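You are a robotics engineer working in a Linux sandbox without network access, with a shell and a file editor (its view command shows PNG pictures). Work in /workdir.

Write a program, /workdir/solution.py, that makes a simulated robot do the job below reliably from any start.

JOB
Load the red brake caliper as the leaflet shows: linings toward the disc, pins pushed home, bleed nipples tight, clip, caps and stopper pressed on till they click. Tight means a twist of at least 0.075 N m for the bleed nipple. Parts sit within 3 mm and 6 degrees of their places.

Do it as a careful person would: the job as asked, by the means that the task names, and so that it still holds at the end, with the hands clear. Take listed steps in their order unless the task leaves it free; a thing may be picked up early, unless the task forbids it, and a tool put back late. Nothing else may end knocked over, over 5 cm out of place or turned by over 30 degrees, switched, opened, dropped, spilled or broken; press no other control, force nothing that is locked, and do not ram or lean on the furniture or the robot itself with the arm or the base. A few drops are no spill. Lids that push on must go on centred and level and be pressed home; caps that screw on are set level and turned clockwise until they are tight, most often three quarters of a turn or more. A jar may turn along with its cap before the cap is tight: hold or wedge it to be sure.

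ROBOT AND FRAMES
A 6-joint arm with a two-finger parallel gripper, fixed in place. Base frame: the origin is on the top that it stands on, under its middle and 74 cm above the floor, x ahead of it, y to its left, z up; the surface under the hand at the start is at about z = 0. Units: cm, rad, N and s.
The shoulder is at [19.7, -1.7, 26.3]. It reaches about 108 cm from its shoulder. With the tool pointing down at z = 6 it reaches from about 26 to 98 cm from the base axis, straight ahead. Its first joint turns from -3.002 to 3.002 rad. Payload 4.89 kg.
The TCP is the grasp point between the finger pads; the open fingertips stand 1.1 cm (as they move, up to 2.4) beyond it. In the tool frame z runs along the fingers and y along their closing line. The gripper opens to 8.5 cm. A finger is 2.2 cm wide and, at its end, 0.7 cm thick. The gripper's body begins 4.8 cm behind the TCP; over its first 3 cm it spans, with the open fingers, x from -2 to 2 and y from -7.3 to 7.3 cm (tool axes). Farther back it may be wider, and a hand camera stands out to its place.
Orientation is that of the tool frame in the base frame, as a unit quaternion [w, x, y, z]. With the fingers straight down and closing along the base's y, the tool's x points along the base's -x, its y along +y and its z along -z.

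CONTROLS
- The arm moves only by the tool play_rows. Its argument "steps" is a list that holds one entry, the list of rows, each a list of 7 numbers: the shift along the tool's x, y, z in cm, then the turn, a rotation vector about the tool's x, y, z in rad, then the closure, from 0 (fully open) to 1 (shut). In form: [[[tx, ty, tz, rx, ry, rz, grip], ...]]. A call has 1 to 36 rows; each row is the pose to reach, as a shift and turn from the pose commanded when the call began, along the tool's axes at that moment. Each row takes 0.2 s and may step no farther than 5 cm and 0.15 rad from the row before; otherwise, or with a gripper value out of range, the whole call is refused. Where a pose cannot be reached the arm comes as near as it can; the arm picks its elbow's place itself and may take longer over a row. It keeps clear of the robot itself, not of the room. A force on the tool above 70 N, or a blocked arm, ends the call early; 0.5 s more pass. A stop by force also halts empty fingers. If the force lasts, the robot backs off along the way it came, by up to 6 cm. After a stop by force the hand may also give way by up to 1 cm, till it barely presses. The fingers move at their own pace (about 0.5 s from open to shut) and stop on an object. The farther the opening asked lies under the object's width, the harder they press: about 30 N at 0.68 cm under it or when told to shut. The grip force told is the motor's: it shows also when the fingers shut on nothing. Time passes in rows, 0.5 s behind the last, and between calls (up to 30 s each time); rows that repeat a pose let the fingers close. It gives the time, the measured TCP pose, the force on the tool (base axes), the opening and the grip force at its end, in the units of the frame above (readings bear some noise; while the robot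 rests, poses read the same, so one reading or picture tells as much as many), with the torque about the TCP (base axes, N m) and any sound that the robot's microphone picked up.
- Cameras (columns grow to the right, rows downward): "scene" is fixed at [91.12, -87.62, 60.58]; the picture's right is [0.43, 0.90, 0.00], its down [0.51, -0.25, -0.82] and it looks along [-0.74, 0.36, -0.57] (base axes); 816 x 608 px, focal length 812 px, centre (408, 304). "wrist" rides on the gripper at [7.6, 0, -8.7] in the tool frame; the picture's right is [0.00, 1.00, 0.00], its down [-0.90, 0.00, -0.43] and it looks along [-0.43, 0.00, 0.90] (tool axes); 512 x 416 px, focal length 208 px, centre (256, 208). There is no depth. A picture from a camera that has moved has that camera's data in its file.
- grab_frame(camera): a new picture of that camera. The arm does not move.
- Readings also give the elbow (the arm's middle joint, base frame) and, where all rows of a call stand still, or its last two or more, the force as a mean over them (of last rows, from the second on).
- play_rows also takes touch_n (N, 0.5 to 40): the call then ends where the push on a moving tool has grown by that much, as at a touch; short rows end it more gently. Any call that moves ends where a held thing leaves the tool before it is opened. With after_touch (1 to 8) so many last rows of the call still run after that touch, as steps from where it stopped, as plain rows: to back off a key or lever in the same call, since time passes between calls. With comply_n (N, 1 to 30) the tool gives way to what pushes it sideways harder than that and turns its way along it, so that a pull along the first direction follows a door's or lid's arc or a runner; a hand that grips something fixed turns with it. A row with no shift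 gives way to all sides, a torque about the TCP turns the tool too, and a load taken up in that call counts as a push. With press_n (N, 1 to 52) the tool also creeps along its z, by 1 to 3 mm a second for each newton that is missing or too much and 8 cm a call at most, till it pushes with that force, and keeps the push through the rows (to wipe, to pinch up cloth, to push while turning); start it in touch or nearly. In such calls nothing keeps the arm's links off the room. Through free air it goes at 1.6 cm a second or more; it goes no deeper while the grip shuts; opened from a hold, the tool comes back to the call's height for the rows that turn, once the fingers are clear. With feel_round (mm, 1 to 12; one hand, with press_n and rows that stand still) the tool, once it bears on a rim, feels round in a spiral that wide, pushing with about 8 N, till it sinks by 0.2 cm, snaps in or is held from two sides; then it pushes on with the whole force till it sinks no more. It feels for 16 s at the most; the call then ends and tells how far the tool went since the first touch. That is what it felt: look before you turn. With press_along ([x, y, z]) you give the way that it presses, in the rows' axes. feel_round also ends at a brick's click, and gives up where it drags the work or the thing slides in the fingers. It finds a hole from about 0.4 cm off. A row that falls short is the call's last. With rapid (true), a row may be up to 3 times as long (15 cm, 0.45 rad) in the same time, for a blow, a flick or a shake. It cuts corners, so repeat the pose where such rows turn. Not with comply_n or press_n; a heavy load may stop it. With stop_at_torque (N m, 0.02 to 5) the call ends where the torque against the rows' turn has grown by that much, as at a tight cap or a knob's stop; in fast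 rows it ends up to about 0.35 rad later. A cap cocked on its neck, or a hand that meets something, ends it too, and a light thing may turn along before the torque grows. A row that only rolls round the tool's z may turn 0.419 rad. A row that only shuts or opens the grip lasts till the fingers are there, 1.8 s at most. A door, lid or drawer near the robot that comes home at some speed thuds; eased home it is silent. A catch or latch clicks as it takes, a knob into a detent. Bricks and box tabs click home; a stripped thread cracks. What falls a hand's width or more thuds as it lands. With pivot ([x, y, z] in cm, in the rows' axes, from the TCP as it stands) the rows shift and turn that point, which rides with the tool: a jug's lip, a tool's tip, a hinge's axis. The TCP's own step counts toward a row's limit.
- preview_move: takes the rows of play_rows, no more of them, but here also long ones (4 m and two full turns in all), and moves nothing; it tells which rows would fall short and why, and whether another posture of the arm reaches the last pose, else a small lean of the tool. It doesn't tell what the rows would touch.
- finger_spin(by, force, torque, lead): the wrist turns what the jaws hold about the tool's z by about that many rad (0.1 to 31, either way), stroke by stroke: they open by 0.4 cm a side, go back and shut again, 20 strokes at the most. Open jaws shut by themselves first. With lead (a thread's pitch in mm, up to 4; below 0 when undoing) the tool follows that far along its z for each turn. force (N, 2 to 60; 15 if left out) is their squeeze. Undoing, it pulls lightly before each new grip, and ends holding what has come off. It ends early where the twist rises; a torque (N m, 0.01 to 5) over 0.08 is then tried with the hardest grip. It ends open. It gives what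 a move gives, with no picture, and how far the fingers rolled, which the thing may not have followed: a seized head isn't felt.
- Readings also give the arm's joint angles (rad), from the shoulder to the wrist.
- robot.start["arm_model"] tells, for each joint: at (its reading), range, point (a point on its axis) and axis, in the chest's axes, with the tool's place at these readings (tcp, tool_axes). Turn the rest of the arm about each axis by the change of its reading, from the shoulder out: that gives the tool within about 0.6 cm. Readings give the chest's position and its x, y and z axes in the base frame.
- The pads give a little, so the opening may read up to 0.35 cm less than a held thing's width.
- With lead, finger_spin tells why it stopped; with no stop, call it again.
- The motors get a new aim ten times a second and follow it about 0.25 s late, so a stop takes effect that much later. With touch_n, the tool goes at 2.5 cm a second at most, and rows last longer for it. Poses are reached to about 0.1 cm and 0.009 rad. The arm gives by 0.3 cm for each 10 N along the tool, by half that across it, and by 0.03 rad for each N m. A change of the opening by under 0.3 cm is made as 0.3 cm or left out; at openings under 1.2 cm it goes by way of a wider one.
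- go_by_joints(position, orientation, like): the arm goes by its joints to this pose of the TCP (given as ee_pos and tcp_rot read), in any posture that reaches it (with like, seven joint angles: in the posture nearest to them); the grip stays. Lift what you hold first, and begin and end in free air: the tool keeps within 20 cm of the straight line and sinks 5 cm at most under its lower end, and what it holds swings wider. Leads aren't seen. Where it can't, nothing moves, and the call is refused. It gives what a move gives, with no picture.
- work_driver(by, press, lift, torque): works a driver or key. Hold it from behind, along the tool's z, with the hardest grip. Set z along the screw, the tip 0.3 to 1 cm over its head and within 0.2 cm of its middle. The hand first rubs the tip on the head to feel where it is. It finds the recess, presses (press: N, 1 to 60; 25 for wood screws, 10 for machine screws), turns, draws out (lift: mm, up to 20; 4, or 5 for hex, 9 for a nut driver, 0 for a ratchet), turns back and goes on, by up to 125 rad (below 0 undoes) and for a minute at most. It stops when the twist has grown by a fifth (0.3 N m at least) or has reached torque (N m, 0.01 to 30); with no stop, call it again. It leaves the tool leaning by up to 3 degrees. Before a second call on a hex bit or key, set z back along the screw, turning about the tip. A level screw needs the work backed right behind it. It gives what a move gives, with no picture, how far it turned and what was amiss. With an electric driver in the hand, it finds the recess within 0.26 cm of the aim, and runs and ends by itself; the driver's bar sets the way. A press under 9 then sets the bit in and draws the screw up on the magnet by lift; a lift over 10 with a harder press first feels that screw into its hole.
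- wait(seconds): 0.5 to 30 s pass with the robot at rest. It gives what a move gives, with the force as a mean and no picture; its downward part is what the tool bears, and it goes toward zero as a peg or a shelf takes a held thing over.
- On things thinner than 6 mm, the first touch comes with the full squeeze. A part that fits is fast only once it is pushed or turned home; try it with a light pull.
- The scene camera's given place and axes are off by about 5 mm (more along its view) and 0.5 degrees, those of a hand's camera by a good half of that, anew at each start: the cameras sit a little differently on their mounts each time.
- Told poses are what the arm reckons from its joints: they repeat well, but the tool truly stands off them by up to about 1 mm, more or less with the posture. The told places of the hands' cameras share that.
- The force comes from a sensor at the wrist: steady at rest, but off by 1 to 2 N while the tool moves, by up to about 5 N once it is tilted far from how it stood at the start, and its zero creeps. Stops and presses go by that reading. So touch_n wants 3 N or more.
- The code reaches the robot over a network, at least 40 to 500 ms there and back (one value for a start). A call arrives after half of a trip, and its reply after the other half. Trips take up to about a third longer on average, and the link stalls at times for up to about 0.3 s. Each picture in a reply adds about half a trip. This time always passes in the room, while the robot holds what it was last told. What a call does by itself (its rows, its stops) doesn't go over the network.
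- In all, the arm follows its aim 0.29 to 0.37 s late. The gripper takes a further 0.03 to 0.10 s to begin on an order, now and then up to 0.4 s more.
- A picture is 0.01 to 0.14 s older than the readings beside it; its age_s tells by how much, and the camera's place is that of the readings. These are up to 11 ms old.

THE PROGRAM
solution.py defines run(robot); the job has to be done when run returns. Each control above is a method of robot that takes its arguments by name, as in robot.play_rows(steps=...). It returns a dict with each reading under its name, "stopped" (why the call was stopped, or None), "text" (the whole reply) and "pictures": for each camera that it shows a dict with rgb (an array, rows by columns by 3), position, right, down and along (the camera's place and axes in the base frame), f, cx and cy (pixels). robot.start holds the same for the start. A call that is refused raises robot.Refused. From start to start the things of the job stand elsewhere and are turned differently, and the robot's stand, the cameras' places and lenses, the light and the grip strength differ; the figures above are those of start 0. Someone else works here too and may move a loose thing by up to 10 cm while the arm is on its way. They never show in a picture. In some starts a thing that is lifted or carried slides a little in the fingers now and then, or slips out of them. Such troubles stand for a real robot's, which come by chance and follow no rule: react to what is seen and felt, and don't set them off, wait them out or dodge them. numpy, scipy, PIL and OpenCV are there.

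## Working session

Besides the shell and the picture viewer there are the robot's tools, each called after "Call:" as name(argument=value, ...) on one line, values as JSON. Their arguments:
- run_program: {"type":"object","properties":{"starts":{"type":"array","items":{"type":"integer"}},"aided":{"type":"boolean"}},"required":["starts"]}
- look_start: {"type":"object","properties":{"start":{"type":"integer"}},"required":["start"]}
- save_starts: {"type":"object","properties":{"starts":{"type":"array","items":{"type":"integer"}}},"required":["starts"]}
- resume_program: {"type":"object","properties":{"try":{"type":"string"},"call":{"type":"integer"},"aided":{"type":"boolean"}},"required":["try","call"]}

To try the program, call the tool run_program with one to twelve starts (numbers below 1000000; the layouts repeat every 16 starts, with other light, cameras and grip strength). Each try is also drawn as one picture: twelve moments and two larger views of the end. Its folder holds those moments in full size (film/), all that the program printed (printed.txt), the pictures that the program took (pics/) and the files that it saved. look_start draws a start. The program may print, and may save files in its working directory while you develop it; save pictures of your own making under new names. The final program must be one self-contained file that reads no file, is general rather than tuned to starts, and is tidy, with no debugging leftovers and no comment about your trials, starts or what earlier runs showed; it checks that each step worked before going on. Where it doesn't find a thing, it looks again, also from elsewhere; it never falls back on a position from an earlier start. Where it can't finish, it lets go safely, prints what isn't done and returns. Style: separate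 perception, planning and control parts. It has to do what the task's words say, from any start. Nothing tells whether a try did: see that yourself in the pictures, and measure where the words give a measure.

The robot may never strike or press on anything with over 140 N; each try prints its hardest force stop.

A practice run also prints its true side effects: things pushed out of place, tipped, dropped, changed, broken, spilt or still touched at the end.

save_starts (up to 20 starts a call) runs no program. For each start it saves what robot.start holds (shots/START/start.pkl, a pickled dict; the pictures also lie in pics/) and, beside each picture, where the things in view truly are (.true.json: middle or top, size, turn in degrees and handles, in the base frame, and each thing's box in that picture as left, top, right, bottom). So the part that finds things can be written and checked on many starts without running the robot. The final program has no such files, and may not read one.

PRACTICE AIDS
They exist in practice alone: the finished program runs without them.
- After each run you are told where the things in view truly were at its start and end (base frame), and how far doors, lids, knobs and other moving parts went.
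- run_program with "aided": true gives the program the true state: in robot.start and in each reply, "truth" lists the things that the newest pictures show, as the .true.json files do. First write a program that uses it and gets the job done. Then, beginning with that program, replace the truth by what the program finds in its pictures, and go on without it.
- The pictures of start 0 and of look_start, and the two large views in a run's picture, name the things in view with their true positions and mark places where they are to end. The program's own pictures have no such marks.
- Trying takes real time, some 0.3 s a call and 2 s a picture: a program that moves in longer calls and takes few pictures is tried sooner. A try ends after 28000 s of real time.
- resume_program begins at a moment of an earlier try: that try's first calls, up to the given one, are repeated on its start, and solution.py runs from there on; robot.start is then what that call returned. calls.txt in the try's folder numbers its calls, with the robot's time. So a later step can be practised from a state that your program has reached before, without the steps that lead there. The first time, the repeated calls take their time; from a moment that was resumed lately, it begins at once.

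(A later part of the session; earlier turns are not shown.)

```bash
cd /workdir; cat src/30_view.py src/32_edges.py src/34_parts.py
```

```text
# ======================================================================================
# Perception
# ======================================================================================

@dataclass(eq=False)
class Body:
    """A shape at a place."""
    shape: Shape
    pose: np.ndarray


class View:
    """One picture and the pose of the camera that took it."""

    def __init__(self, picture, hand=(), mount=np.eye(4), table=None):
        axes = np.transpose([picture[name] for name in ("right", "down", "along")])
        self.told = rigid(Rotation.from_matrix(axes).as_matrix(), picture["position"])
        self.camera = self.told @ mount
        self.rgb, self.hand, self.table = picture["rgb"], list(hand), table
        self.focal, self.centre = picture["f"], np.array([picture["cx"], picture["cy"]]) - 0.5
        self.size = np.array(self.rgb.shape[1::-1])

    def window(self, centre, radius):
        """The piece of the picture around a point, or None if that is out of sight."""
        pixel, depth = self.project(centre)
        if depth < 2 or not self.shows(pixel):
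            return None
        half = radius * self.focal / depth * length(self.rays(pixel)) + 8
        low = np.maximum(pixel - half, 0).astype(int)
        piece = copy.copy(self)
        piece.rgb = self.rgb[low[1]:int(pixel[1] + half), low[0]:int(pixel[0] + half)]
        piece.centre, piece.size = self.centre - low, np.array(piece.rgb.shape[1::-1])
        piece.pixels_per_cm = self.focal / depth
        return piece

    def shrunk(self, factor):
        """A coarser copy of a window whose expectation is known."""
        small = copy.copy(self)
        for name in ("rgb", "tone", "depth", "material"):
            way = cv2.INTER_AREA if name in ("rgb", "tone") else cv2.INTER_NEAREST_EXACT
            setattr(small, name, cv2.resize(getattr(self, name), None, None, factor, factor, way))
        small.focal, small.centre = self.focal * factor, (self.centre + 0.5) * factor - 0.5
        small.size = np.array(small.rgb.shape[1::-1])
        return small

    def project(self, points):
        """Pixels and depths of points."""
        local = (points - origin(self.camera)) @ self.camera[:3, :3]
        depth = local[..., 2]
        return local[..., :2] / np.maximum(depth, 0.1)[..., None] * self.focal + self.centre, depth

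    def shows(self, pixels, border=0):
        return ((pixels >= border) & (pixels <= self.size - 1 - border)).all(-1)

    def rays(self, pixels):
        """Directions through pixels, scaled to a depth of one."""
        flat = (pixels - self.centre) / self.focal
        return rotate(self.camera, np.concatenate([flat, np.ones_like(flat[..., :1])], -1))

    def render(self, bodies):
        """The depth and the material that each pixel should show."""
        slopes = [((np.arange(n) - c) / self.focal).astype(np.float32)
                  for n, c in zip(self.size, self.centre)]
        upward = self.camera[2, :3].astype(np.float32)
        fall = -(upward[0] * slopes[0] + upward[1] * slopes[1][:, None] + upward[2])
        depth = np.float32(self.camera[2, 3]) / np.maximum(fall, 1e-3)
        material = np.full(depth.shape, TABLE, np.uint8)
        for body in bodies:
            local = inverse(self.camera) @ body.pose
            for solid in body.shape.solids:
                pixels, depths = self.project(transform(body.pose, solid.corners))
                low = np.clip(np.floor(pixels.min(0)), 0, self.size).astype(int)
                high = np.clip(np.ceil(pixels.max(0)) + 1, 0, self.size).astype(int)
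                normals = rotate(local, solid.planes[:, :3])
                gaps = solid.planes[:, 3] - normals @ origin(local)
                if depths.max() < 1 or gaps.max() < 0 or (high <= low).any():
                    continue
                cols, rows = slice(low[0], high[0]), slice(low[1], high[1])
                near, far = np.zeros_like(depth[rows, cols]), depth[rows, cols].copy()
                for (a, b, c), gap in zip(normals.astype(np.float32), gaps.astype(np.float32)):
                    approach = -(a * slopes[0][cols] + (b * slopes[1][rows, None] + c))
                    if gap > 0:
                        np.maximum(near, gap / np.maximum(approach, 1e-6), out=near)
                    else:
                        np.minimum(far, gap / np.minimum(approach, -1e-6), out=far)
                hit = near < far
                depth[rows, cols][hit], material[rows, cols][hit] = near[hit], solid.material
        return depth, material

    def expect(self, bodies):
        """Notes what the picture should show, with the hand in front of it."""
        self.depth, self.material = self.render(self.hand + bodies)
        hand = np.where(self.material == HAND, self.depth, np.inf)
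        self.depth = np.minimum(self.depth, cv2.erode(hand, np.ones((5, 5), np.uint8)))
        smooth = cv2.GaussianBlur(np.float32(self.rgb), (0, 0), 0.6)
        grey = smooth.mean(-1, keepdims=True)
        self.tone = grey + 2.5 * cv2.GaussianBlur(smooth - grey, (0, 0), 0.6)
        return self


def sample(image, pixels):
    """The values of an image between its pixels."""
    flat = pixels.reshape(-1, 2).astype(np.float32)
    rows = np.resize(flat, (len(flat) // 1024 + 1, 1024, 2))
    values = cv2.remap(image, rows, None, cv2.INTER_LINEAR, borderMode=cv2.BORDER_REPLICATE)
    return values.reshape((-1,) + image.shape[2:])[:len(flat)].reshape(
        pixels.shape[:-1] + image.shape[2:])


def self_hidden(shape, eye, points):
    """Which points of a shape its own solids hide from an eye, all in the shape's frame."""
    sights = unit(eye - points)
    hidden = np.zeros(len(points), bool)
    for solid in shape.solids:
        gaps = points @ solid.planes[:, :3].T + solid.planes[:, 3] + 0.015
        approach = -sights @ solid.planes[:, :3].T
        enter = np.where(gaps > 0, gaps / np.maximum(approach, 1e-9), 0).max(1)
        leave = np.where(approach < 0, gaps / np.minimum(approach, -1e-9), 1e3).min(1)
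        hidden |= (enter < leave) & (enter > 0)
    return hidden


def trace(view, body, reach):
    """Matches a body's visible edges with the steps in a picture, up to `reach` pixels away.

    Gives the points, how a shift of each moves it across its edge, the misses, and weights.
    """
    edges = body.shape.edges
    eye = transform(inverse(body.pose), origin(view.camera)[None])[0]
    first, second = (dot(edges[:, k:k + 3], eye - edges[:, :3]) > 0 for k in (6, 9))
    edges = edges[(first != second) | (first & (edges[:, 13] > 0))]
    points = transform(body.pose, edges[:, :3])
    pixels, depths = view.project(points)
    keep = view.shows(pixels, reach + 2) & (sample(view.depth, pixels) > depths - 0.7)
    keep[keep] = ~self_hidden(body.shape, eye, edges[keep, :3])
    edges, points, pixels, depths = edges[keep], points[keep], pixels[keep], depths[keep]
    spans = view.project(points + rotate(body.pose, edges[:, 3:6]) * edges[:, 12:13])[0] - pixels
    along = unit(spans)
    across = along[:, ::-1] * (1, -1)
    offsets = np.arange(-reach - 1, reach + 1.1, 0.5)
    grid = (pixels[:, None, None] + offsets[:, None, None] * across[:, None, None]
            + np.array([-1, 0, 1])[:, None] * along[:, None, None])
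    profiles = sample(view.tone, grid).mean(2)
    steps = length(profiles[:, 2:] - profiles[:, :-2])
    steps *= 6 / np.sqrt(profiles.mean((1, 2)) + 10)[:, None]
    before, here, after = steps[:, :-2], steps[:, 1:-1], steps[:, 2:]
    places = offsets[2:-2] + 0.25 * (before - after) / np.minimum(before + after - 2 * here, -1e-6)
    merit = ((here >= before) & (here > after)) * here / (here + 8)
    best = np.arange(len(points)), np.argmax(merit * np.exp(-(offsets[2:-2] / reach) ** 2), 1)
    weights = merit[best] ** 2 * np.minimum(length(spans), 4) / 4
    inward = dot(across, pixels - view.centre) / view.focal
    slopes = rotate(view.camera, np.c_[across, -inward]) * (view.focal / depths)[:, None]
    return points, slopes, np.clip(places[best], -reach, reach), weights


def leverage(points, slopes, pivot):
    """How the misses change with a shift and with a turn about the pivot."""
    return np.c_[slopes, np.cross(points - pivot, slopes)]


def robust_step(rows, misses, weights, stiffness, pull, spread):
    """The least-squares step that discounts stray matches and heeds a prior."""
    step = np.zeros(rows.shape[1])
    for scale in np.geomspace(spread, 0.5, 5):
        trust = weights / (1 + ((misses - rows @ step) / scale) ** 2) ** 2
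        step = np.linalg.solve((rows.T * trust) @ rows + stiffness,
                               (rows.T * trust) @ misses + stiffness @ pull)
    return step, trust.sum() / max(weights.sum(), 1e-6)


def calibrate(views, bench, clutter):
    """Fits the bench and the camera's seat on the hand to several pictures at once."""
    stiffness = np.diag(np.r_[5, 5, 0.05, 0.001, 0.001, 0.5, [0.3] * 3, [0.006] * 3] ** -2.0)
    mount = inverse(views[0].told) @ views[0].camera
    for reach in (9, 6, 4, 3, 2, 2):
        blocks = []
        for view in views:
            if reach in (9, 3):
                view.expect([bench] + clutter)
            points, slopes, misses, weights = trace(view, bench, reach)
            seat = leverage(points, slopes, origin(view.camera)).reshape(-1, 3) @ view.camera[:3, :3]
            rows = np.c_[leverage(points, slopes, origin(bench.pose)), -seat.reshape(-1, 6)]
            blocks.append((rows, misses, weights))
        pull = np.r_[0, 0, -bench.pose[2, 3], np.cross(bench.pose[:3, 2], Z), -untwist(mount)]
        step, agreement = robust_step(*map(np.concatenate, zip(*blocks)), stiffness, pull, reach)
        bench.pose, mount = nudge(bench.pose, step[:6]), mount @ twist(step[6:])
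        for view in views:
            view.camera = view.told @ mount
    return mount, agreement


def polish(body, rounds, spread):
    """Draws a body onto the edges in pictures; `spread` is the covariance of its pose.

    Each round gives the pictures and how many pixels away an edge is sought.
    """
    before, stiffness = body.pose, np.linalg.inv(spread)
    for views, reach in rounds:
        points, slopes, misses, weights = map(
            np.concatenate, zip(*[trace(view, body, reach) for view in views]))
        pull = np.r_[origin(before) - origin(body.pose), untwist(before @ inverse(body.pose))[3:]]
        body.pose = nudge(body.pose, robust_step(leverage(points, slopes, origin(body.pose)),
                                                 misses, weights, stiffness, pull, reach)[0])


# Per material, the mean and the spread of three logarithms taken relative to the table:
# brightness, red over green, and green over blue.
COLOURS = {TABLE: ((0, 0, 0), (0.25, 0.025, 0.022)),
           RED: ((-0.75, 0.8, 0), (0.5, 0.28, 0.07)),
           PLATE: ((-0.8, 0.08, -0.09), (0.38, 0.05, 0.035)),
           WOOD: ((-0.3, 0.19, 0.12), (0.42, 0.03, 0.035)),
           PAPER: ((0.3, 0.07, -0.09), (0.25, 0.025, 0.04)),
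           BLUE: ((-0.8, -0.22, -0.38), (0.4, 0.11, 0.1)),
           LINING: ((-0.4, 0.1, -0.05), (0.33, 0.025, 0.025)),
           STEEL: ((-0.1, 0.07, -0.08), (0.5, 0.04, 0.06)),
           MIRROR: ((-0.4, 0.11, 0), (0.4, 0.05, 0.06)),
           SPRING: ((-0.65, 0.06, -0.1), (0.28, 0.025, 0.03)),
           BRASS: ((-0.35, 0.3, 0.68), (0.38, 0.06, 0.14)),
           RUBBER: ((-1.05, 0.06, -0.1), (0.27, 0.03, 0.03)),
           YELLOW: ((-0.1, 0.245, 1.0), (0.33, 0.035, 0.2)),
           HAND: ((-1.0, 0.06, -0.04), (0.55, 0.05, 0.06))}


def table_colour(views, bench):
    """The colour of the table round the bench, in pictures whose expectation is known."""
    spots = transform(bench, np.mgrid[-30:31, -20:15, :1].reshape(3, -1).T)
    colours = []
    for view in views:
        pixels = view.project(spots)[0]
        cols, rows = pixels[view.shows(pixels)].astype(int).T
        colours.append(view.rgb[rows, cols][view.material[rows, cols] == TABLE])
    return np.median(np.concatenate(colours), 0)


def evidence(view, materials):
    """Per material and pixel, from -1 to 1: is it that material rather than the expected one?"""
    smooth = cv2.GaussianBlur(np.float32(view.rgb), (0, 0), 0.8)
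    red, green, blue = cv2.split(np.log(smooth / np.float32(view.table) + 0.08))
    hues = (red + green + blue) / 3, red - green, green - blue

    def likeness(material):
        return -sum(((hue - mean) / spread) ** 2 / 2 + float(np.log(spread))
                    for hue, mean, spread in zip(hues, *COLOURS[material]))

    rival = np.zeros_like(red)
    for other in np.unique(view.material):
        near = cv2.dilate(np.uint8(view.material == other), np.ones((5, 5), np.uint8))
        rival = np.maximum(rival, near * likeness(other))
    return [np.clip((likeness(material) - rival) / 3, -1, 1) for material in materials]


def grain(image, blur):
    """How clearly each pixel lies on an edge, times the cosine and sine of twice its heading."""
    dx, dy = (cv2.Sobel(image, -1, k, 1 - k, scale=1 / 8) for k in (1, 0))
    noise = 0.16 * (image.mean(-1) + 10)
    xx, yy, xy = (cv2.GaussianBlur(dot(a, b), (0, 0), 0.7) for a, b in ((dx, dx), (dy, dy), (dx, dy)))
    strength = np.sqrt(xx + yy)
    ridge = (strength / (cv2.dilate(strength, np.ones((5, 5), np.uint8)) + 1e-3)) ** 2
    return [cv2.GaussianBlur(part * ridge / (xx + yy + noise), (0, 0), blur)
            for part in (yy - xx, -2 * xy)]


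@lru_cache(maxsize=None)
def outlooks(shape):
    """A thinned set of skin and edge samples, and from which directions each is in sight."""
    steps = np.arange(0.5, 150)
    rise, round_ = 1 - steps / 75, steps * 2.399963
    directions = np.c_[np.sqrt(1 - rise ** 2)[:, None] * np.c_[np.cos(round_), np.sin(round_)], rise]
    skin = shape.skin[np.linspace(0, len(shape.skin) - 1, 200).astype(int)]
    sights = [np.array([~self_hidden(shape, 20 * direction, rows[:, :3]) for direction in directions])
              for rows in (skin, shape.edges)]
    return directions, skin, *sights


class Clues:
    """Tells how well a shape at each of many poses would explain one picture."""

    def __init__(self, window, shape):
        view = window.shrunk(min(40 / (shape.radius * window.pixels_per_cm), 1))
        self.window, self.view, self.shape = window, view, shape
        self.directions, self.skin, self.skin_seen, self.edges_seen = outlooks(shape)
        self.materials = np.unique(self.skin[:, 6]).astype(int)
        self.colours = [cv2.merge([cv2.GaussianBlur(layer, (0, 0), 0.8), view.depth])
                        for layer in evidence(view, self.materials)]
        known = cv2.morphologyEx(np.uint8(view.material == PLATE), cv2.MORPH_GRADIENT, np.ones((3, 3)))
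        news = 1 - (shape is CLIP) * np.minimum(1.5 * cv2.GaussianBlur(np.float32(known), (0, 0), 1), 1)
        self.grain = cv2.merge([layer * news for layer in grain(view.tone, 0.8)] + [view.depth])

    def _project(self, local, points):
        x, y, z = np.moveaxis(np.float32(local[:, :3] @ np.c_[points, np.ones(len(points))].T), 1, 0)
        scale = np.float32(self.view.focal) / np.maximum(z, 1)
        return x * scale + float(self.view.centre[0]), y * scale + float(self.view.centre[1]), z

    def weigh(self, poses):
        """Per pose: the colour evidence, the area in sight, the edge evidence, their length."""
        local = inverse(self.view.camera) @ poses
        eyes = origin(inverse(local))
        side = np.argmax(eyes @ self.directions.T, 1)

        def facing(rows, k):
            return np.float32(eyes @ rows[:, k:k + 3].T - dot(rows[:, :3], rows[:, k:k + 3]))

        agree = area = 0
        for material, image in zip(self.materials, self.colours):
            own = self.skin[:, 6] == material
            x, y, z = self._project(local, self.skin[own, :3])
            found = cv2.remap(image, x, y, cv2.INTER_LINEAR)
            size = (np.maximum(facing(self.skin[own], 3), 0) / np.maximum(z, 1) ** 3
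                    * (found[..., 1] > z - 0.4) * self.skin_seen[:, own][side])
            agree, area = agree + dot(size, found[..., 0]), area + size.sum(1)
        patch = (self.view.focal * self.shape.spacing) ** 2 * len(self.shape.skin) / len(self.skin)
        edges = self.shape.edges
        x, y, z = self._project(local, edges[:, :3])
        dx, dy, _ = self._project(local, edges[:, :3] + edges[:, 3:6] * edges[:, 12:13])
        dx, dy, found = dx - x, dy - y, cv2.remap(self.grain, x, y, cv2.INTER_LINEAR)
        first, second = facing(edges, 6) > 0, facing(edges, 9) > 0
        drawn = (((first != second) | (first & (edges[:, 13] > 0)))
                 & (found[..., 2] > z - 0.4) & self.edges_seen[side])
        span = np.hypot(dx, dy) + 1e-6
        match = (found[..., 0] * (dx * dx - dy * dy) + found[..., 1] * 2 * dx * dy) / span
        return np.stack([agree * patch, area * patch, dot(match, drawn), dot(span, drawn)], -1)


def merit(clues, poses):
    """The support for each pose in all pictures, in pixels, and the most that it could get."""
    agree, area, match, span = sum(clue.weigh(poses) for clue in clues).T
    worth = 1.2 * np.sqrt(area.mean() / len(clues)) ** 0.7
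    return agree + worth * (match - 0.15 * span), area + worth * 0.5 * span + 150


def refine(clues, pose, spread):
    """A pose drawn onto the edges in the pictures, first in their coarse copies."""
    body = Body(clues[0].shape, pose)
    polish(body, [([clue.view for clue in clues], 3)]
           + [([clue.window for clue in clues], reach) for reach in (3, 2, 2)], spread)
    return body.pose


def best_views(views, centre, radius, bodies, count, share=0.5):
    """Windows round a point in the nearest pictures that show more than a share of the place."""
    windows = []
    for view in sorted(views, key=lambda view: length(origin(view.camera) - centre)):
        window = view.window(centre, radius)
        if window and len(windows) < count:
            pixels, depths = window.project(centre + 0.5 * np.r_[np.eye(3), -np.eye(3)[:2]])
            if (sample(window.expect(bodies).depth, pixels) > depths - 0.5).mean() > share:
                windows.append(window)
    return windows


def lying_poses(shape, terrain, centre, scatter, count, dice):
    """Random ways in which a shape may have come to rest near a point."""
    sides = np.r_[turn(X, circle(4)), turn(Y, np.array([-90, 90]) * DEG)]
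    lean = dice.normal(size=(count, 3)) * dice.choice([0.03, 0.1, 0.5], (count, 1))
    poses = (twist(np.c_[centre + scatter * dice.normal(size=(count, 3)), lean])
             @ turn(Z, dice.uniform(0, 2 * np.pi, count)) @ sides[dice.integers(6, size=count)])
    poses[:, 2, 3] -= terrain.above(transform(poses, shape.feet), terrain.narrowed).min(1)
    return poses


def climb(shape, rate, poses, stride):
    """A few good poses, reached by random steps from the best of many."""
    dice, scores = np.random.default_rng(0), rate(poses)
    for count, size in zip((32, 32, 16, 16, 8, 8, 8, 4, 4, 4), np.geomspace(stride, 0.04, 10)):
        kept = distinct(shape, poses[np.argsort(-scores)], count)
        sizes = size * np.r_[1, 1, 0.5, np.full(3, 1.5 / shape.radius)] * shape.radius ** 0.4
        steps = dice.normal(size=(len(kept), 400 // count, 6)) * sizes
        steps *= dice.random(steps.shape) < 0.6
        steps[:, 0] = 0
        tried = nudge(kept[:, None], steps)
        rated = rate(tried.reshape(-1, 4, 4)).reshape(len(kept), -1)
        poses, scores = tried[np.arange(len(kept)), rated.argmax(1)], rated.max(1)
    return poses


def variants(shape, pose):
    """Poses that are easily mistaken for a given one: slid along its axes, or turned over."""
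    slides = np.linspace(-0.8, 0.8, 33)[:, None, None] * shape.radius * np.eye(3)
    flips = np.array([np.eye(4), *(turn(axis, np.pi) for axis in np.eye(3))])
    return (pose @ flips[:, None] @ shift(slides.reshape(-1, 3))).reshape(-1, 4, 4)


def locate(shape, windows, terrain, twins, seeds, known):
    """The pose that best explains the pictures, clear of its twins, and its rating, up to 1."""
    clues = [Clues(window, shape) for window in windows]
    spread = np.diag([0.2] * 3 + [0.1] * 3) ** 2

    def rate(poses):
        support, most = merit(clues, poses)
        feet = transform(poses, shape.feet)
        low, high = (terrain.above(feet, layer) for layer in (terrain.narrowed, terrain.widened[2]))
        sunk = np.maximum(-(0.15 * low + 0.85 * terrain.above(feet, terrain.bare)).min(1) - 0.05, 0)
        afloat = np.maximum(np.where(high < -0.5, low, high).min(1) - 0.05, 0)
        doubt = 0.5 * np.minimum(sunk, 1.5) + 0.2 * np.minimum(afloat, 1)
        for twin in twins:
            skin = transform(inverse(twin.pose) @ poses, shape.skin[::len(shape.skin) // 20, :3])
            doubt += 0.6 * np.any([solid.holds(skin, 0.2) for solid in shape.solids], 0).mean(1)
        if shape is SHIM:
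            doubt += 0.5 * on_edge(poses, terrain.bench)
        return support - most.mean() * doubt

    def best(poses):
        poses = np.array([refine(clues, pose, spread) for pose in poses])
        return poses[rate(poses).argmax()]

    seeds = np.concatenate([seeds, *(variants(shape, pose) for pose in known)])
    pose = best([*climb(shape, rate, seeds, 0.3), *known])
    pose = best([*climb(shape, rate, variants(shape, pose), 0.12), pose])
    return pose, rate(pose[None])[0] / merit(clues, pose[None])[1][0]


def on_edge(shims, bench):
    """From 0 to 1: how far each pose of a shim stands on edge where no slot would hold it."""
    local = inverse(bench) @ shims
    across, along = np.abs(local[:, 0, 3] - RACK_X), local[:, 1, 3, None] - SHIM_SLOTS
    slotted = (across < 5) & (np.abs(along).min(1) < 0.6) & (np.abs(local[:, 1, 1]) > 0.98)
    return ~slotted * np.clip((0.45 - np.abs(local[:, 2, 1])) / 0.25, 0, 1)


def distinct(shape, poses, count):
    """The first poses of a list, leaving out those that nearly repeat an earlier one."""
    marks = np.c_[origin(poses) / shape.radius, poses[:, :3, 2]]
    if not shape.round:
        marks = np.c_[marks, poses[:, :3, 1]]
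    free, kept = np.ones(len(poses), bool), []
    while free.any() and len(kept) < count:
        kept.append(free.argmax())
        free &= length(marks - marks[kept[-1]]) > 0.45
    return poses[kept]


def right_way_round(cap, windows):
    """Turns a cap's pose so that its open end is where the pictures show a dark middle."""
    vote = 0
    for view in windows:
        facing = unit(origin(view.camera) - origin(cap)) @ cap[:3, 2]
        middle, rim = (np.median(sample(view.tone.mean(-1), view.project(transform(
            cap, ring(0.72 * np.sign(facing) * Z, Z, radius)))[0])) + 3 for radius in (0.15, 0.56))
        vote += (abs(facing) > 0.25) * facing * np.log(middle / rim / 0.62)
    return cap if vote >= 0 else cap @ turn(X, np.pi)


def within_bounds(bodies, spots, slack=0):
    """Which points lie on the table and in reach, and not behind the leaflet or a neighbour."""
    local = transform(inverse(bodies[0].pose), spots) * (1, 1, 0)
    inside = (np.abs(local[..., :2] - (1, -3)) < (42 + slack, 33 + slack)).all(-1)
    inside &= length(spots) > 30 - slack
    for solid in NEIGHBOURS.solids:
        inside &= ~solid.holds(local, 0.3)
    for leaflet in (body for body in bodies if body.shape is LEAFLET):
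        across, behind, _ = np.moveaxis(transform(inverse(leaflet.pose), spots), -1, 0)
        inside &= behind < np.clip(np.abs(across) - 21.5, 0, 8) - 0.3 + slack / 3
    return inside


def sightings(shape, views, bodies, terrain, count):
    """The spots on the bench where most pictures agree on a part's colours."""
    cell = 0.3
    spots = transform(bodies[0].pose, np.moveaxis(np.mgrid[-42:44:cell, -38:30:cell, :1], 0, -1)[:, :, 0])
    spots[..., 2] -= terrain.above(spots, terrain.height)
    allowed = within_bounds(bodies, spots)
    spots = spots + np.array([0.3, 0.9])[:, None, None, None] * Z
    votes, weights = 0, 0.3
    for view in views:
        view = copy.copy(view).expect(bodies)
        pixels, depths = view.project(spots)
        seen = view.shows(pixels, 2) & (sample(view.depth, pixels) > depths - 0.3)
        weight = seen * np.minimum(25 / np.maximum(depths, 1), 2)
        colours = np.max(evidence(view, [solid.material for solid in shape.solids]), 0)
        votes, weights = votes + weight * sample(colours, pixels), weights + weight
    support = np.maximum((votes / weights).max(0) + 0.3, 0) ** 2 * allowed * (weights[0] > 1)
    support = ndimage.gaussian_filter(support, 0.3 * shape.radius / cell) * allowed
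    peaks = support * (support == ndimage.maximum_filter(support, int(1.5 * shape.radius / cell)))
    order = np.argsort(-peaks, axis=None)[:count]
    return spots[1].reshape(-1, 3)[order[peaks.ravel()[order] > 0.04]]


def examine(shape, views, bodies, terrain, spot, scatter, known=()):
    """The best fit of a part near a spot, and its rating."""
    windows = best_views(views, spot, shape.radius + 2.5 * scatter + 0.5, bodies, 4)
    if not windows:
        return None, 0
    seeds = lying_poses(shape, terrain, spot, scatter, 2500, np.random.default_rng(0))
    twins = [body for body in bodies
             if body.shape is shape and length(origin(body.pose) - spot) < 3 * shape.radius]
    pose, rating = locate(shape, windows, terrain, twins, seeds, known)
    if not within_bounds(bodies, origin(pose)[None], 1.5)[0]:
        return None, 0
    return (right_way_round(pose, windows) if shape is CAP else pose), rating
```

```bash
cd /workdir; cat src/36_bench.py src/38_world.py src/40_plan.py
```

```text
def slide_to_best(rate, poses):
    """Slides and turns poses on the table toward the best rating."""
    dice = np.random.default_rng(0)
    for stride in np.geomspace(2.5, 0.15, 10):
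        poses = poses[np.argsort(-rate(poses))[:10]]
        steps = stride * dice.normal(size=(10, 20, 6)) * (1, 1, 0, 0, 0, 0.04)
        poses = np.r_[poses, nudge(poses[:, None], steps).reshape(-1, 4, 4)]
    ratings = rate(poses)
    return poses[ratings.argmax()], ratings.max()


def spot_bench(view):
    """The bench's pose in a picture from afar, found by its colours, and a rating up to 1."""
    red, green, blue = cv2.split(np.log(cv2.GaussianBlur(np.float32(view.rgb), (0, 0), 1) + 12))
    is_red, is_blue = red - np.maximum(green, blue) > 0.45, blue - red > 0.25
    is_wood = ~is_red & (red - green > 0.09) & (green - blue > 0.13)
    is_dark = ~is_red & ~is_wood & (green < np.median(green) - 0.3)
    is_blue = cv2.dilate(np.uint8(is_blue), np.ones((7, 7), np.uint8))
    masks = cv2.GaussianBlur(np.float32(np.dstack([is_red, is_wood, is_dark, is_blue])), (0, 0), 1)
    skin = np.concatenate([BENCH.skin[::7]] + [PAD.skin[::9] + (RACK_X, y, 4, 0, 0, 0, 0)
                                               for y in PAD_SLOTS])
    kinds = (skin[:, 6:] == (RED, WOOD, PLATE, BLUE)) * np.array([1, 0.6, 0.6, 1.5])

    def rate(poses):
        eyes = transform(inverse(poses), origin(view.camera)[None])
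        facing = np.maximum(dot(unit(eyes - skin[:, :3]), skin[:, 3:6]), 0) * (skin[:, 2] > 0.1)
        pixels = view.project(transform(poses, skin[:, :3]))[0]
        hits = sample(masks, pixels) * view.shows(pixels)[..., None]
        return dot(facing, dot(hits, kinds)) / (facing @ kinds.sum(1))

    _, _, stats, centres = cv2.connectedComponentsWithStats(np.uint8(is_red))
    rays = view.rays(centres[1:][np.argsort(-stats[1:, cv2.CC_STAT_AREA])[:6]])
    rays = rays[rays[:, 2] < -0.1]
    if not len(rays):
        return None, 0
    places = (origin(view.camera) + rays * (4 - view.camera[2, 3]) / rays[:, 2:]) * (1, 1, 0)
    pose, rating = slide_to_best(rate, (shift(places)[:, None] @ turn(Z, circle(36))).reshape(-1, 4, 4))
    other, other_rating = slide_to_best(rate, np.tile(pose @ turn(Z, np.pi), (10, 1, 1)))
    return (pose, rating) if rating > other_rating else (other, other_rating)


def spot_leaflet(views, bench):
    """The leaflet's pose behind the caliper: white within the rim of its page, and not beyond."""
    pairs = []
    for inset in (0.4, 1.2, 3):
        pairs += [(inset * PAGE + x * X, x * X - inset * Y) for x in range(-20, 21, 2)]
        pairs += [(up * PAGE + side * (21 - inset) * X, up * PAGE + side * (21 + inset) * X)
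                  for up in (1, 3, 5, 7) for side in (-1, 1)]
    points, signs = np.reshape(pairs, (-1, 3)), np.tile([1, -1], len(pairs))
    views = [copy.copy(view).expect([bench]) for view in views]
    whites = [np.maximum(evidence(view, [PAPER])[0], 0) for view in views]

    def rate(poses):
        total = 0
        for view, white in zip(views, whites):
            pixels, depths = view.project(transform(poses, points))
            seen = view.shows(pixels) & (sample(view.depth, pixels) > depths - 2)
            both = np.repeat(seen[:, ::2] & seen[:, 1::2], 2, axis=1)
            total = total + (both * sample(white, pixels)) @ signs
        return total

    grid = np.mgrid[-16:17:4, 12:28:1.5, :1, :1, :1, -0.3:0.31:0.1].reshape(6, -1).T
    return slide_to_best(rate, bench.pose @ twist(grid))[0]


class Part:
    """A part, its last known pose if it has been seen, its seat and the way into that."""

    def __init__(self, kind):
        self.kind, self.shape = kind, kind.shape
        self.pose = self.seat = self.way = None
        self.fast = False       # whether it was felt to go home
        self.done = False       # whether it was then also found in its seat
        self.misses = []        # the widths of the grips that failed to hold it
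        self.letdowns = []      # where it seemed to be but could not be taken

    def gap(self):
        """How far the part stands before its seat; infinite if it is not on its way in."""
        if self.pose is None:
            return np.inf
        offset = origin(self.seat - self.pose)
        gap = dot(offset, self.way)
        turns = inverse(self.seat) @ self.pose @ self.kind.symmetries
        if (length(offset - gap * self.way) > 0.35 or not -0.35 < gap < self.kind.entry - 0.15
                or length(untwist(turns)[:, 3:]).min() > 16 * DEG):
            return np.inf
        return gap


def best_fit(shape, windows, poses, spread):
    """The pose out of many that best explains the pictures, drawn onto them, and its rating."""
    clues = [Clues(window, shape) for window in windows]
    pose = refine(clues, poses[merit(clues, poses)[0].argmax()], spread)
    support, most = merit(clues, pose[None])
    return pose, support[0] / most[0]


def looseness(pose, slack, *motions):
    """The covariance of a pose that is a little loose all round and freer in some motions."""
    spread = np.diag([slack] * 3 + [slack / 3] * 3) ** 2
    for pivot, glide, axis in motions:
        motion = np.r_[glide + np.cross(axis, origin(pose) - pivot), axis]
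        spread += np.outer(motion, motion)
    return spread


def levelled(kind, pose, terrain):
    """The pose close to a given one in which a part lies on a level top, if there is one."""
    for rest in kind.rests:
        turned = pose @ kind.symmetries
        ups = rotate(turned, rest[2, :3])
        nearest = ups[:, 2].argmax()
        level = nudge(turned[nearest], np.r_[0, 0, 0, np.cross(ups[nearest], Z)])
        feet = transform(level, np.r_[kind.shape.corners, kind.shape.skin[:, :3]])
        floor = feet[:, 2] - terrain.above(feet, terrain.height)
        borne = transform(inverse(level), feet[floor > floor.max() - 0.05])
        if ups[nearest, 2] > np.cos(12 * DEG) and (
                len(borne) == len(feet) or kind.perches and length(borne.mean(0)) < 1.5):
            yield shift(0, 0, floor.max() + rest[2, 3] - level[2, 3]) @ level


class World:
    """What is known of the bench, of the parts and of the cameras."""

    def __init__(self, bench):
        self.mount, self.table, self.overview = np.eye(4), None, None
        self.parts = [Part(kind) for kind in KINDS for _ in kind.seats]
        self.place_bench(bench)

    def place_bench(self, pose):
        """Expects the larger parts in their racks and the leaflet anywhere behind the caliper."""
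        self.bench, self.leaflet = Body(BENCH, pose), Body(LEAFLET_ZONE, pose)
        for kind in KINDS:
            for part, seat in zip(self.of(kind), kind.seats):
                part.seat, part.way = pose @ seat, rotate(pose, kind.way)
            for part, store in zip(self.of(kind), kind.stores):
                part.pose = pose @ store

    def of(self, kind):
        return [part for part in self.parts if part.kind is kind]

    def free_stores(self, part):
        """The racks for a part that no other part stands in."""
        return [store for store in (self.bench.pose @ store for store in part.kind.stores)
                if all(length(origin(store - other.pose)) > 3 for other in self.bodies(part))]

    def bodies(self, without=None):
        parts = [part for part in self.parts if part is not without and part.pose is not None]
        return [self.bench, self.leaflet, Body(STAND, np.eye(4))] + parts

    def terrain(self, without=None):
        return Terrain(self.bench.pose, self.bodies(without))

    def learn_bench(self, views):
        """Fits the bench and the wrist camera, and notes the table's colour. Rates the fit."""
        self.mount, agreement = calibrate(views, self.bench, self.bodies()[2:])
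        self.place_bench(self.bench.pose)
        self.table = table_colour(views, self.bench.pose)
        for view in views:
            view.table = self.table
        return agreement

    def learn_scene(self, view):
        """Fits the scene camera to the known bench."""
        seen_at, rating = spot_bench(view)
        if rating > 0.3 and length(origin(self.bench.pose - seen_at)) < 6:
            view.camera = shift(origin(self.bench.pose - seen_at)) @ view.camera
        for reach in (6, 4, 3, 2, 2):
            seen = Body(BENCH, self.bench.pose)
            polish(seen, [([view.expect(self.bodies())], reach)],
                   np.diag([0.5] * 3 + [0.004] * 3) ** 2)
            view.camera = self.bench.pose @ inverse(seen.pose) @ view.camera
        view.table, self.overview = table_colour([view], self.bench.pose), view

    def fallen(self, part):
        """A part's pose once it has sunk onto what lies under it."""
        terrain = self.terrain(part)
        drop = terrain.above(transform(part.pose, part.shape.feet), terrain.narrowed).min()
        return shift(0, 0, -max(drop, 0)) @ part.pose

    def candidates(self, part, views, count):
        """Poses at which the pictures may show a part, the likeliest first, and their ratings."""
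        bodies, terrain, shape = self.bodies(part), self.terrain(part), part.shape
        fits = [examine(shape, views, bodies, terrain, spot, 0.25 * shape.radius)
                for spot in sightings(shape, views, bodies, terrain, count)]
        return sorted((fit for fit in fits if fit[1] > 0.1), key=lambda fit: -fit[1])

    def fit_in_place(self, part, views, poses, spread):
        """The best of some poses of a part, and a rating; none if it is out of sight."""
        reach = part.shape.radius + np.ptp(origin(poses), axis=0).max() / 2 + 1
        windows = best_views(views, origin(poses).mean(0), reach, self.bodies(part), 4, share=-1)
        return best_fit(part.shape, windows, poses, spread) if windows else (poses[0], None)

    def has_moved(self, part, view):
        """Whether a picture shows that a part is no longer where it was."""
        pose, rating = self.fit_in_place(part, [view], part.pose[None], looseness(part.pose, 0.12))
        return rating is not None and (rating < 0 or length(origin(pose - part.pose)) > 0.4)

    def berths(self, part, pose):
        """The ways for a part to stand in its seat or in a rack near a pose.

        Each is a set of poses, their covariance, and how much doubt is allowed in their favour.
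        """
        kind, still = part.kind, np.zeros(3)
        if length(origin(part.pose - part.seat)) < kind.entry + part.shape.radius:
            gaps = np.arange(-0.1, kind.entry, 0.1)[:, None, None]
            rolls = turn(Z, np.arange(0, 60 if part.shape is NIPPLE else 1, 10) * DEG)
            yield ((shift(-gaps * part.way) @ part.seat @ rolls).reshape(-1, 4, 4),
                   looseness(part.seat, 0.12), 0.2 * kind.clarity * (part.gap() < np.inf))
        for store in self.free_stores(part):
            runner = rotate(store, Z if part.shape is PIN else X)
            if length(np.cross(origin(pose - store), runner)) < 2.5:
                yield store[None], looseness(store, 0.015), 0.04 + 0.06 / kind.clarity
                yield (shift(np.arange(-3, 3.01, 0.1)[:, None] * runner) @ store,
                       looseness(store, 0.015, (still, 0.1 * runner, still)), 0.06 / kind.clarity)

    def fit_lying(self, part, views):
        """A part's pose near its last one, and a rating; the usual ways to rest are favoured."""
        def usual(poses, spread, favour):
            fit, support = self.fit_in_place(part, views, poses, spread)
            return fit, (support or 0) + favour

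        terrain, still = self.terrain(part), np.zeros(3)
        pose, rating = examine(part.shape, views, self.bodies(part), terrain, origin(part.pose),
                               0.25 * part.shape.radius, [part.pose])
        fits = [(pose, rating, 1)]
        for level in levelled(part.kind, pose, terrain) if pose is not None else ():
            glides = [(still, 0.2 * X, still), (still, 0.2 * Y, still), (origin(level), still, 0.1 * Z)]
            fits.append((*usual(level[None], looseness(level, 0.005, *glides), 0.06), 1))
        fits += [(*usual(*berth), part.kind.clarity)
                 for berth in self.berths(part, part.pose if pose is None else pose)]
        pose, rating, clarity = max(fits, key=lambda fit: fit[1])
        return pose, rating / clarity

    def fit_held(self, part, views, tool, grasp):
        """The pose of the part in the hand, and a rating.

        It is taken to have slid or swung down under its weight only if that shows clearly.
        """
        pads, shape = tool @ shift(0, 0, fingertip(grasp.width) - 0.5), part.shape
        windows = [view.window(origin(pads), 2 * shape.radius + 2) for view in views]
        windows = [window.expect(self.bodies(part)) for window in windows if window]
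        falls = unit(-np.array([grasp.tool, tool])[:, 2, :3] * (1, 0, 1))
        slides = shift(np.arange(0, 2.5 if shape is PAD else 1.01, 0.1)[:, None, None] * falls)
        levers = np.cross(origin(inverse(pads) @ part.pose), falls)[:, 1] * (shape in (PAD, PIN))
        swings = turn(Y, np.r_[0, np.outer(levers, np.arange(0.004, 0.12, 0.004)).ravel()])
        rolls = turn(Z, np.array([0, 30] if shape is NIPPLE else [0]) * DEG)
        poses = (pads @ slides.reshape(-1, 1, 4, 4) @ swings @ inverse(pads) @ part.pose).reshape(-1, 4, 4)
        support, most = merit([Clues(window, shape) for window in windows],
                              (poses[:, None] @ rolls).reshape(-1, 4, 4))
        ratings = (support / most[0]).reshape(len(poses), -1).max(1)
        corners = transform(poses[[0, ratings.argmax()]], shape.corners)
        pixels = max(length(np.subtract(*view.project(corners)[0])).max() for view in windows)
        best = ratings.argmax() if pixels > 3.6 and ratings.max() > max(ratings[0] + 0.12, 0.25) else 0
        return poses[best], ratings[best]

# ======================================================================================
# Planning
# ======================================================================================

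OPEN = 8.5
POINTING_DOWN = turn(X, np.pi)


def upright(position, heading):
    """Tool poses that point straight down, with the camera toward the heading."""
    return shift(position) @ turn(Z, heading) @ POINTING_DOWN


def tilt(tools):
    return np.arccos(np.clip(-tools[..., 2, 2], -1, 1))


class Kinematics:
    """Closed-form postures of the arm: elbow up, wrist ahead of the forearm."""
    MAST = np.array([-9, -16, 0])

    def __init__(self, start):
        model, chest = start["arm_model"], np.array(start["chest position"])
        used = np.any(model["axis"], axis=1)
        axes, points = unit(np.array(model["axis"])[used]), np.array(model["point"])[used] + chest
        wrist = points[4] + axes[4] * dot(points[5] - points[4], axes[4])
        self.limits, self.shoulder = np.array(model["range"])[used], points[0]
        self.offset = dot(wrist - points[0], axes[1])
        self.upper, self.fore, self.link = length(np.cross(
            [points[2] - points[1], points[3] - points[2], wrist - points[3]], axes[1]))
        self.hand = length(model["tcp"] + chest - wrist)
        self.axes, self.points, self.used, self.start = axes, points, used, start

    def tool(self, joints):
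        """The tool's pose at some joint readings."""
        pose, angles = np.eye(4), (joints - self.start["joint angles"])[self.used]
        for axis, point, angle in zip(self.axes, self.points, angles):
            pose = pose @ shift(point) @ turn(axis, angle) @ shift(-point)
        return pose @ tool_pose(self.start)

    def unfolding(self, joints):
        """Short hops of the joints that bring an elbow from behind round the mast and up."""
        stops = ((joints[0], -1.25, 0.95), (0, -1.25, 0.95), (0, -0.1, 1.5))
        for swing, lean, bend in stops if joints[1] < -1 else ():
            goal = np.r_[swing, lean, 0, bend, lean + bend, joints[5:]]
            yield from np.linspace(joints, goal, int(np.abs(goal - joints).max() / 0.4) + 2)[1:]
            joints = goal

    def posture(self, tools):
        """For tool poses: the reach to spare (cm), the wrist's roll, and points on the links."""
        along = tools[..., :3, 2]
        wrist = origin(tools) - self.hand * along
        radial = wrist - self.shoulder
        radius = np.maximum(length(radial[..., :2]), self.offset)
        swing = np.arctan2(radial[..., 1], radial[..., 0]) - np.arcsin(self.offset / radius)
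        outward = np.stack([np.cos(swing), np.sin(swing), 0 * swing], -1)
        across = np.cross(Z, outward)
        link = unit(np.cross(along, across))
        knuckle = wrist - self.link * link
        ahead, up = dot(knuckle - self.shoulder, outward), knuckle[..., 2] - self.shoulder[2]
        bend = np.arccos(np.clip((ahead ** 2 + up ** 2 - self.upper ** 2 - self.fore ** 2)
                                 / (2 * self.upper * self.fore), -1, 1))
        lean = np.arctan2(ahead, up) - np.arctan2(self.fore * np.sin(bend),
                                                  self.upper + self.fore * np.cos(bend))
        pitch = lean + bend + np.arctan2(link[..., 2], dot(link, outward))
        roll = np.arctan2(dot(tools[..., :3, 0], np.cross(link, along)),
                          -dot(tools[..., :3, 0], link))
        joints = np.stack([swing, lean, bend, pitch, np.arccos(dot(along, across)), roll], -1)
        room = np.minimum(joints - self.limits[:, 0], self.limits[:, 1] - joints)
        forearm = knuckle - self.offset * across
        to_mast = (self.MAST - self.shoulder)[:2]
        nearest = np.clip(outward[..., :2] @ to_mast, self.upper * np.sin(lean), ahead)
        camera = origin(tools) + 8 * (tools[..., :3, 0] - along)
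        spare = np.min([(room - (0.05, 0.05, 0.15, 0.05, 0.05, 0.05)).min(-1) * 20,
                        length(nearest[..., None] * outward[..., :2] - to_mast) - 10.3,
                        length((camera - self.MAST)[..., :2]) - 19, ahead - 16, radius - 27,
                        (3.35 - bend - 0.3 * pitch) * 20, (0.88 - np.abs(dot(along, across))) * 20], 0)
        links = np.stack([wrist + 5 * along, wrist, knuckle, (knuckle + forearm) / 2, forearm], -2)
        return spare, roll, links


@lru_cache(maxsize=None)
def hand_points(opening):
    """Points on the fingers, closely set, and points on the rest of the hand."""
    fingers = [solid for solid in gripper(opening).solids if solid.corners[:, 2].max() > -0.5]
    rest = [solid for solid in gripper(opening).solids if solid not in fingers]
    close = np.concatenate([np.r_[solid.corners, solid.skin_samples(0.45)[:, :3]]
                            for solid in fingers]
                           + [solid.edge_samples(0.25)[:, :3] for solid in fingers[::2]])
    wide = np.concatenate([np.r_[solid.corners, solid.skin_samples(1.1)[:, :3]] for solid in rest])
    return close, wide[wide[:, 2] > -15]


class Terrain:
    """A map of how high things stand on the bench, also widened by several margins."""
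    CELL, REACH = 0.1, np.array([54, 40])
    MARGINS = np.array([0, 0.1, 0.2, 0.4, 0.7, 1.2])

    def __init__(self, bench, bodies):
        self.bench, self.to_map = bench, shift(*self.REACH, 0) @ inverse(bench)
        self.height = np.zeros(np.round(2 * self.REACH / self.CELL).astype(int), np.float32)
        for body in [Body(NEIGHBOURS, bench), *bodies]:
            for solid in body.shape.solids:
                self._raise(self.to_map @ body.pose, solid)
            if body.shape is BENCH:
                self.bare = cv2.erode(self.height, np.ones((5, 5), np.uint8))

    def _raise(self, pose, solid):
        corners = transform(pose, solid.corners)
        cells = corners[:, 1::-1] / self.CELL - 0.5
        left, top, width, height = cv2.boundingRect(np.round(cells).astype(np.int32))
        rows = np.arange(max(top, 0), min(top + height, self.height.shape[0]))
        cols = np.arange(max(left, 0), min(left + width, self.height.shape[1]))
        if not (len(rows) and len(cols)):
            return
        inside = np.zeros((len(rows), len(cols)), np.uint8)
        outline = cv2.convexHull(np.round((cells - (cols[0], rows[0])) * 16).astype(np.int32))
        cv2.fillConvexPoly(inside, outline, 1, shift=4)
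        roof = np.full(inside.shape, corners[:, 2].max())
        normals = rotate(pose, solid.planes[:, :3])
        for (a, b, c), gap in zip(normals, solid.planes[:, 3] - normals @ origin(pose)):
            if c > 0.2:
                roof = np.minimum(roof, -((a * (rows[:, None] + 0.5) + b * (cols + 0.5))
                                          * self.CELL + gap) / c)
        patch = self.height[rows[0]:rows[-1] + 1, cols[0]:cols[-1] + 1]
        np.maximum(patch, roof * inside, out=patch, casting="unsafe")

    @cached_property
    def widened(self):
        layers, layer = [], self.height
        for step in range(round(self.MARGINS[-1] / self.CELL) + 1):
            if np.isclose(self.MARGINS, step * self.CELL).any():
                layers.append(layer)
            layer = cv2.dilate(layer, cv2.getStructuringElement(
                cv2.MORPH_RECT if step % 2 else cv2.MORPH_CROSS, (3, 3)))
        return layers

    @cached_property
    def arm_layer(self):
        return ndimage.maximum_filter(self.height, 100) + 8.5

    @cached_property
    def narrowed(self):
        return cv2.erode(self.height, np.ones((5, 5), np.uint8))

    def room(self, level):
        """A layer that tells how far it is to anything higher than a level."""
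        return ndimage.distance_transform_edt(self.height <= level) * self.CELL

    def _cells(self, points):
        points = transform(self.to_map, points.reshape(-1, 3)).reshape(points.shape)
        cells = np.clip((points[..., :2] / self.CELL).astype(int), 0,
                        np.subtract(self.height.shape, 1))
        return cells[..., 0] * self.height.shape[1] + cells[..., 1], points[..., 2]

    def above(self, points, layer):
        """How far points stand over one of the layers."""
        cells, heights = self._cells(points)
        return heights - layer.ravel()[cells]

    def grade(self, poses, points, headroom):
        """How many of the margins some points keep at each pose; none means that they collide."""
        def kept(poses):
            cells, heights = self._cells(transform(poses, points))
            return sum((heights - layer.ravel()[cells]).min(-1) > headroom for layer in self.widened)

        return in_batches(kept, poses, 100000 // len(points))


class Planner:
    """Finds postures, paths and viewpoints that keep clear of the terrain."""

    def __init__(self, start):
        self.arm, self.shunned = Kinematics(start), []
        view = View(start["pictures"]["wrist"])
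        self.lens = inverse(tool_pose(start)) @ view.told
        self.sight = View(start["pictures"]["wrist"], mount=inverse(view.told) @ self.lens)
        hidden = self.sight.render([Body(gripper(OPEN), np.eye(4))])[1] == HAND
        self.clear_pixels = ndimage.distance_transform_edt(np.pad(~hidden, 1))[1:-1, 1:-1]

    def headroom(self, terrain, tools, opening, load=None):
        """How far the hand, its load and the arm stand over whatever is near them."""
        close, wide = hand_points(opening)
        points = np.r_[close[::6], wide[::2]]
        if load is not None:
            points = np.r_[points, transform(load.pose, load.shape.corners),
                           transform(load.pose, load.shape.skin[::4, :3])]
        hand = in_batches(lambda some: terrain.above(transform(some, points),
                                                     terrain.widened[-1]).min(-1), tools)
        return np.minimum(hand, terrain.above(self.arm.posture(tools)[2], terrain.arm_layer).min(-1))

    def line(self, start, goal, stride=4.0):
        """Poses along a straight line; the tool turns the way that the wrist allows."""
        ends = np.array([start, goal])
        swings = unit(np.cross(-Z, ends[:, :3, 2])) * tilt(ends)[:, None]
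        level = inverse(twist(np.c_[0 * swings, swings])) @ ends
        headings = np.arctan2(level[:, 1, 0], level[:, 0, 0])
        short = (headings[1] - headings[0] + np.pi) % (2 * np.pi) - np.pi
        for spin in (short, short - np.copysign(2 * np.pi, short)):
            count = max(length(origin(goal) - origin(start)) / stride,
                        np.hypot(spin, length(swings[1] - swings[0])) / 0.135, 1)
            t = np.linspace(0, 1, int(np.ceil(count)) + 1)[:, None]
            path = twist(np.c_[origin(start) * (1 - t) + origin(goal) * t,
                               swings[0] * (1 - t) + swings[1] * t])
            path = path @ upright((0, 0, 0), headings[0] + spin * t[:, 0])
            if np.abs(np.diff(self.arm.posture(path)[1])).max() < 1:
                break
        return path[1:]

    def routes(self, terrain, start, goal, opening, load=None):
        """Ways to a pose: straight if that is free, else up, across and down, or by a detour."""
        def join(stops, stride=4.0):
            legs = [self.line(a, b, stride) for a, b in zip(stops, stops[1:])]
            return np.concatenate([np.r_[leg, leg[-1:]] for leg in legs])

        def lacking(stops):
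            return 1.2 - self.headroom(terrain, join(stops, 1.5), opening, load).min()

        if lacking([start, goal]) <= 0 and self.arm.posture(self.line(start, goal))[0].min() > -0.5:
            yield join([start, goal])
        top = max(start[2, 3], goal[2, 3])
        first, last = [shift(0, 0, top - end[2, 3]) @ end for end in (start, goal)]
        hub = origin(terrain.bench @ shift(0, -14, top))
        for stops in ([first, last], [first, rigid(first[:3, :3], origin(last)), last],
                      [first, rigid(last[:3, :3], origin(first)), last],
                      [first, rigid(first[:3, :3], hub), rigid(last[:3, :3], hub), last]):
            lift = shift(0, 0, max(lacking(stops), 0))
            path = join([start, *lift @ np.array(stops), goal])
            if self.arm.posture(path)[0].min() > min(self.arm.posture(start)[0], 0) - 1:
                yield path

    def distaste(self, tools):
        """A cost for tool poses close to those that went wrong before."""
        cost = np.zeros(tools.shape[:-2])
        for other in self.shunned:
            apart = length(origin(tools) - origin(other)) / 2 + length(
                (tools - other)[..., :3, :3].reshape(cost.shape + (9,))) / 0.6
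            cost += 4 * np.exp(-apart ** 2)
        return cost

    def allows(self, terrain, tools):
        """Which poses the open hand can take up in free air."""
        good = (self.arm.posture(tools)[0] > 0.5) & (self.distaste(tools) < 1)
        good[good] = self.headroom(terrain, tools[good], OPEN) > 1.5
        return good

    def lookouts(self, start):
        """Poses high above the table, in an arc round the robot that begins near the hand."""
        bearings = np.linspace(1.3, -1.3, 5) * np.copysign(1, start[1, 3])
        return turn(Z, bearings) @ upright((55, 0, 45), np.pi)

    def aimed(self, frame, heading, pitch, distance):
        """The tool pose whose camera looks at the origin of a frame; angles are in degrees."""
        return (frame @ upright((0, 0, 0), heading * DEG) @ turn(Y, pitch * DEG)
                @ shift(-origin(self.lens @ shift(0, 0, distance))))

    def viewpoints(self, terrain, cover, start, spots, heights, count, whole):
        """Tool poses that show the spots from near by and from different sides.

        `cover` is what may hide them. With `whole`, pictures that hold them all are preferred.
        """
        low, high = spots.min(0) - 9, spots.max(0) + 9
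        places = np.array(list(itertools.product(*np.linspace(low[:2], high[:2], 9).T, heights)))
        places[:, 2] += spots[:, 2].mean()
        sights = places[:, None] - spots
        rays = spots + np.linspace(0.02, 0.6, 24)[:, None, None, None] * sights
        seen = cover.above(rays, cover.height).min(0) > 0
        tools = upright(places, circle(12)[:, None]) @ shift(-origin(self.lens))
        good = self.allows(terrain, tools)
        if not good.any():
            raise Lost("found no place to look from")
        tools, place = tools[good], np.nonzero(good)[1]
        pixels = self.sight.project(transform(inverse(tools), spots))[0]
        cols, rows = np.moveaxis(np.clip(pixels, 0, self.sight.size - 1).astype(int), -1, 0)
        framed = self.clear_pixels[rows, cols] > 10
        worth = framed * (seen[place] + 0.02) * (12 / length(sights[place])) ** 2
        if whole:
            worth *= framed.mean(1, keepdims=True) ** 4
        sights = unit(sights[place])
        gains = (np.eye(3) - sights[..., None] * sights[..., None, :]) * worth[..., None, None]
        rolls = self.arm.posture(tools)[1] - self.arm.posture(start)[1]
        known, chosen = 0.03 * np.eye(3), []
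        for _ in range(count):
            effort = 0.3 / count * np.abs(rolls[:, None] - np.r_[0, rolls[chosen]]).min(1)
            best = np.argmax(np.log(np.linalg.det(known + gains)).mean(1) - effort)
            known, gains[place == place[best]] = known + gains[best], 0
            chosen.append(best)
        chosen.sort(key=lambda index: rolls[index])
        return tools[chosen if abs(rolls[chosen[0]]) < abs(rolls[chosen[-1]]) else chosen[::-1]]
```

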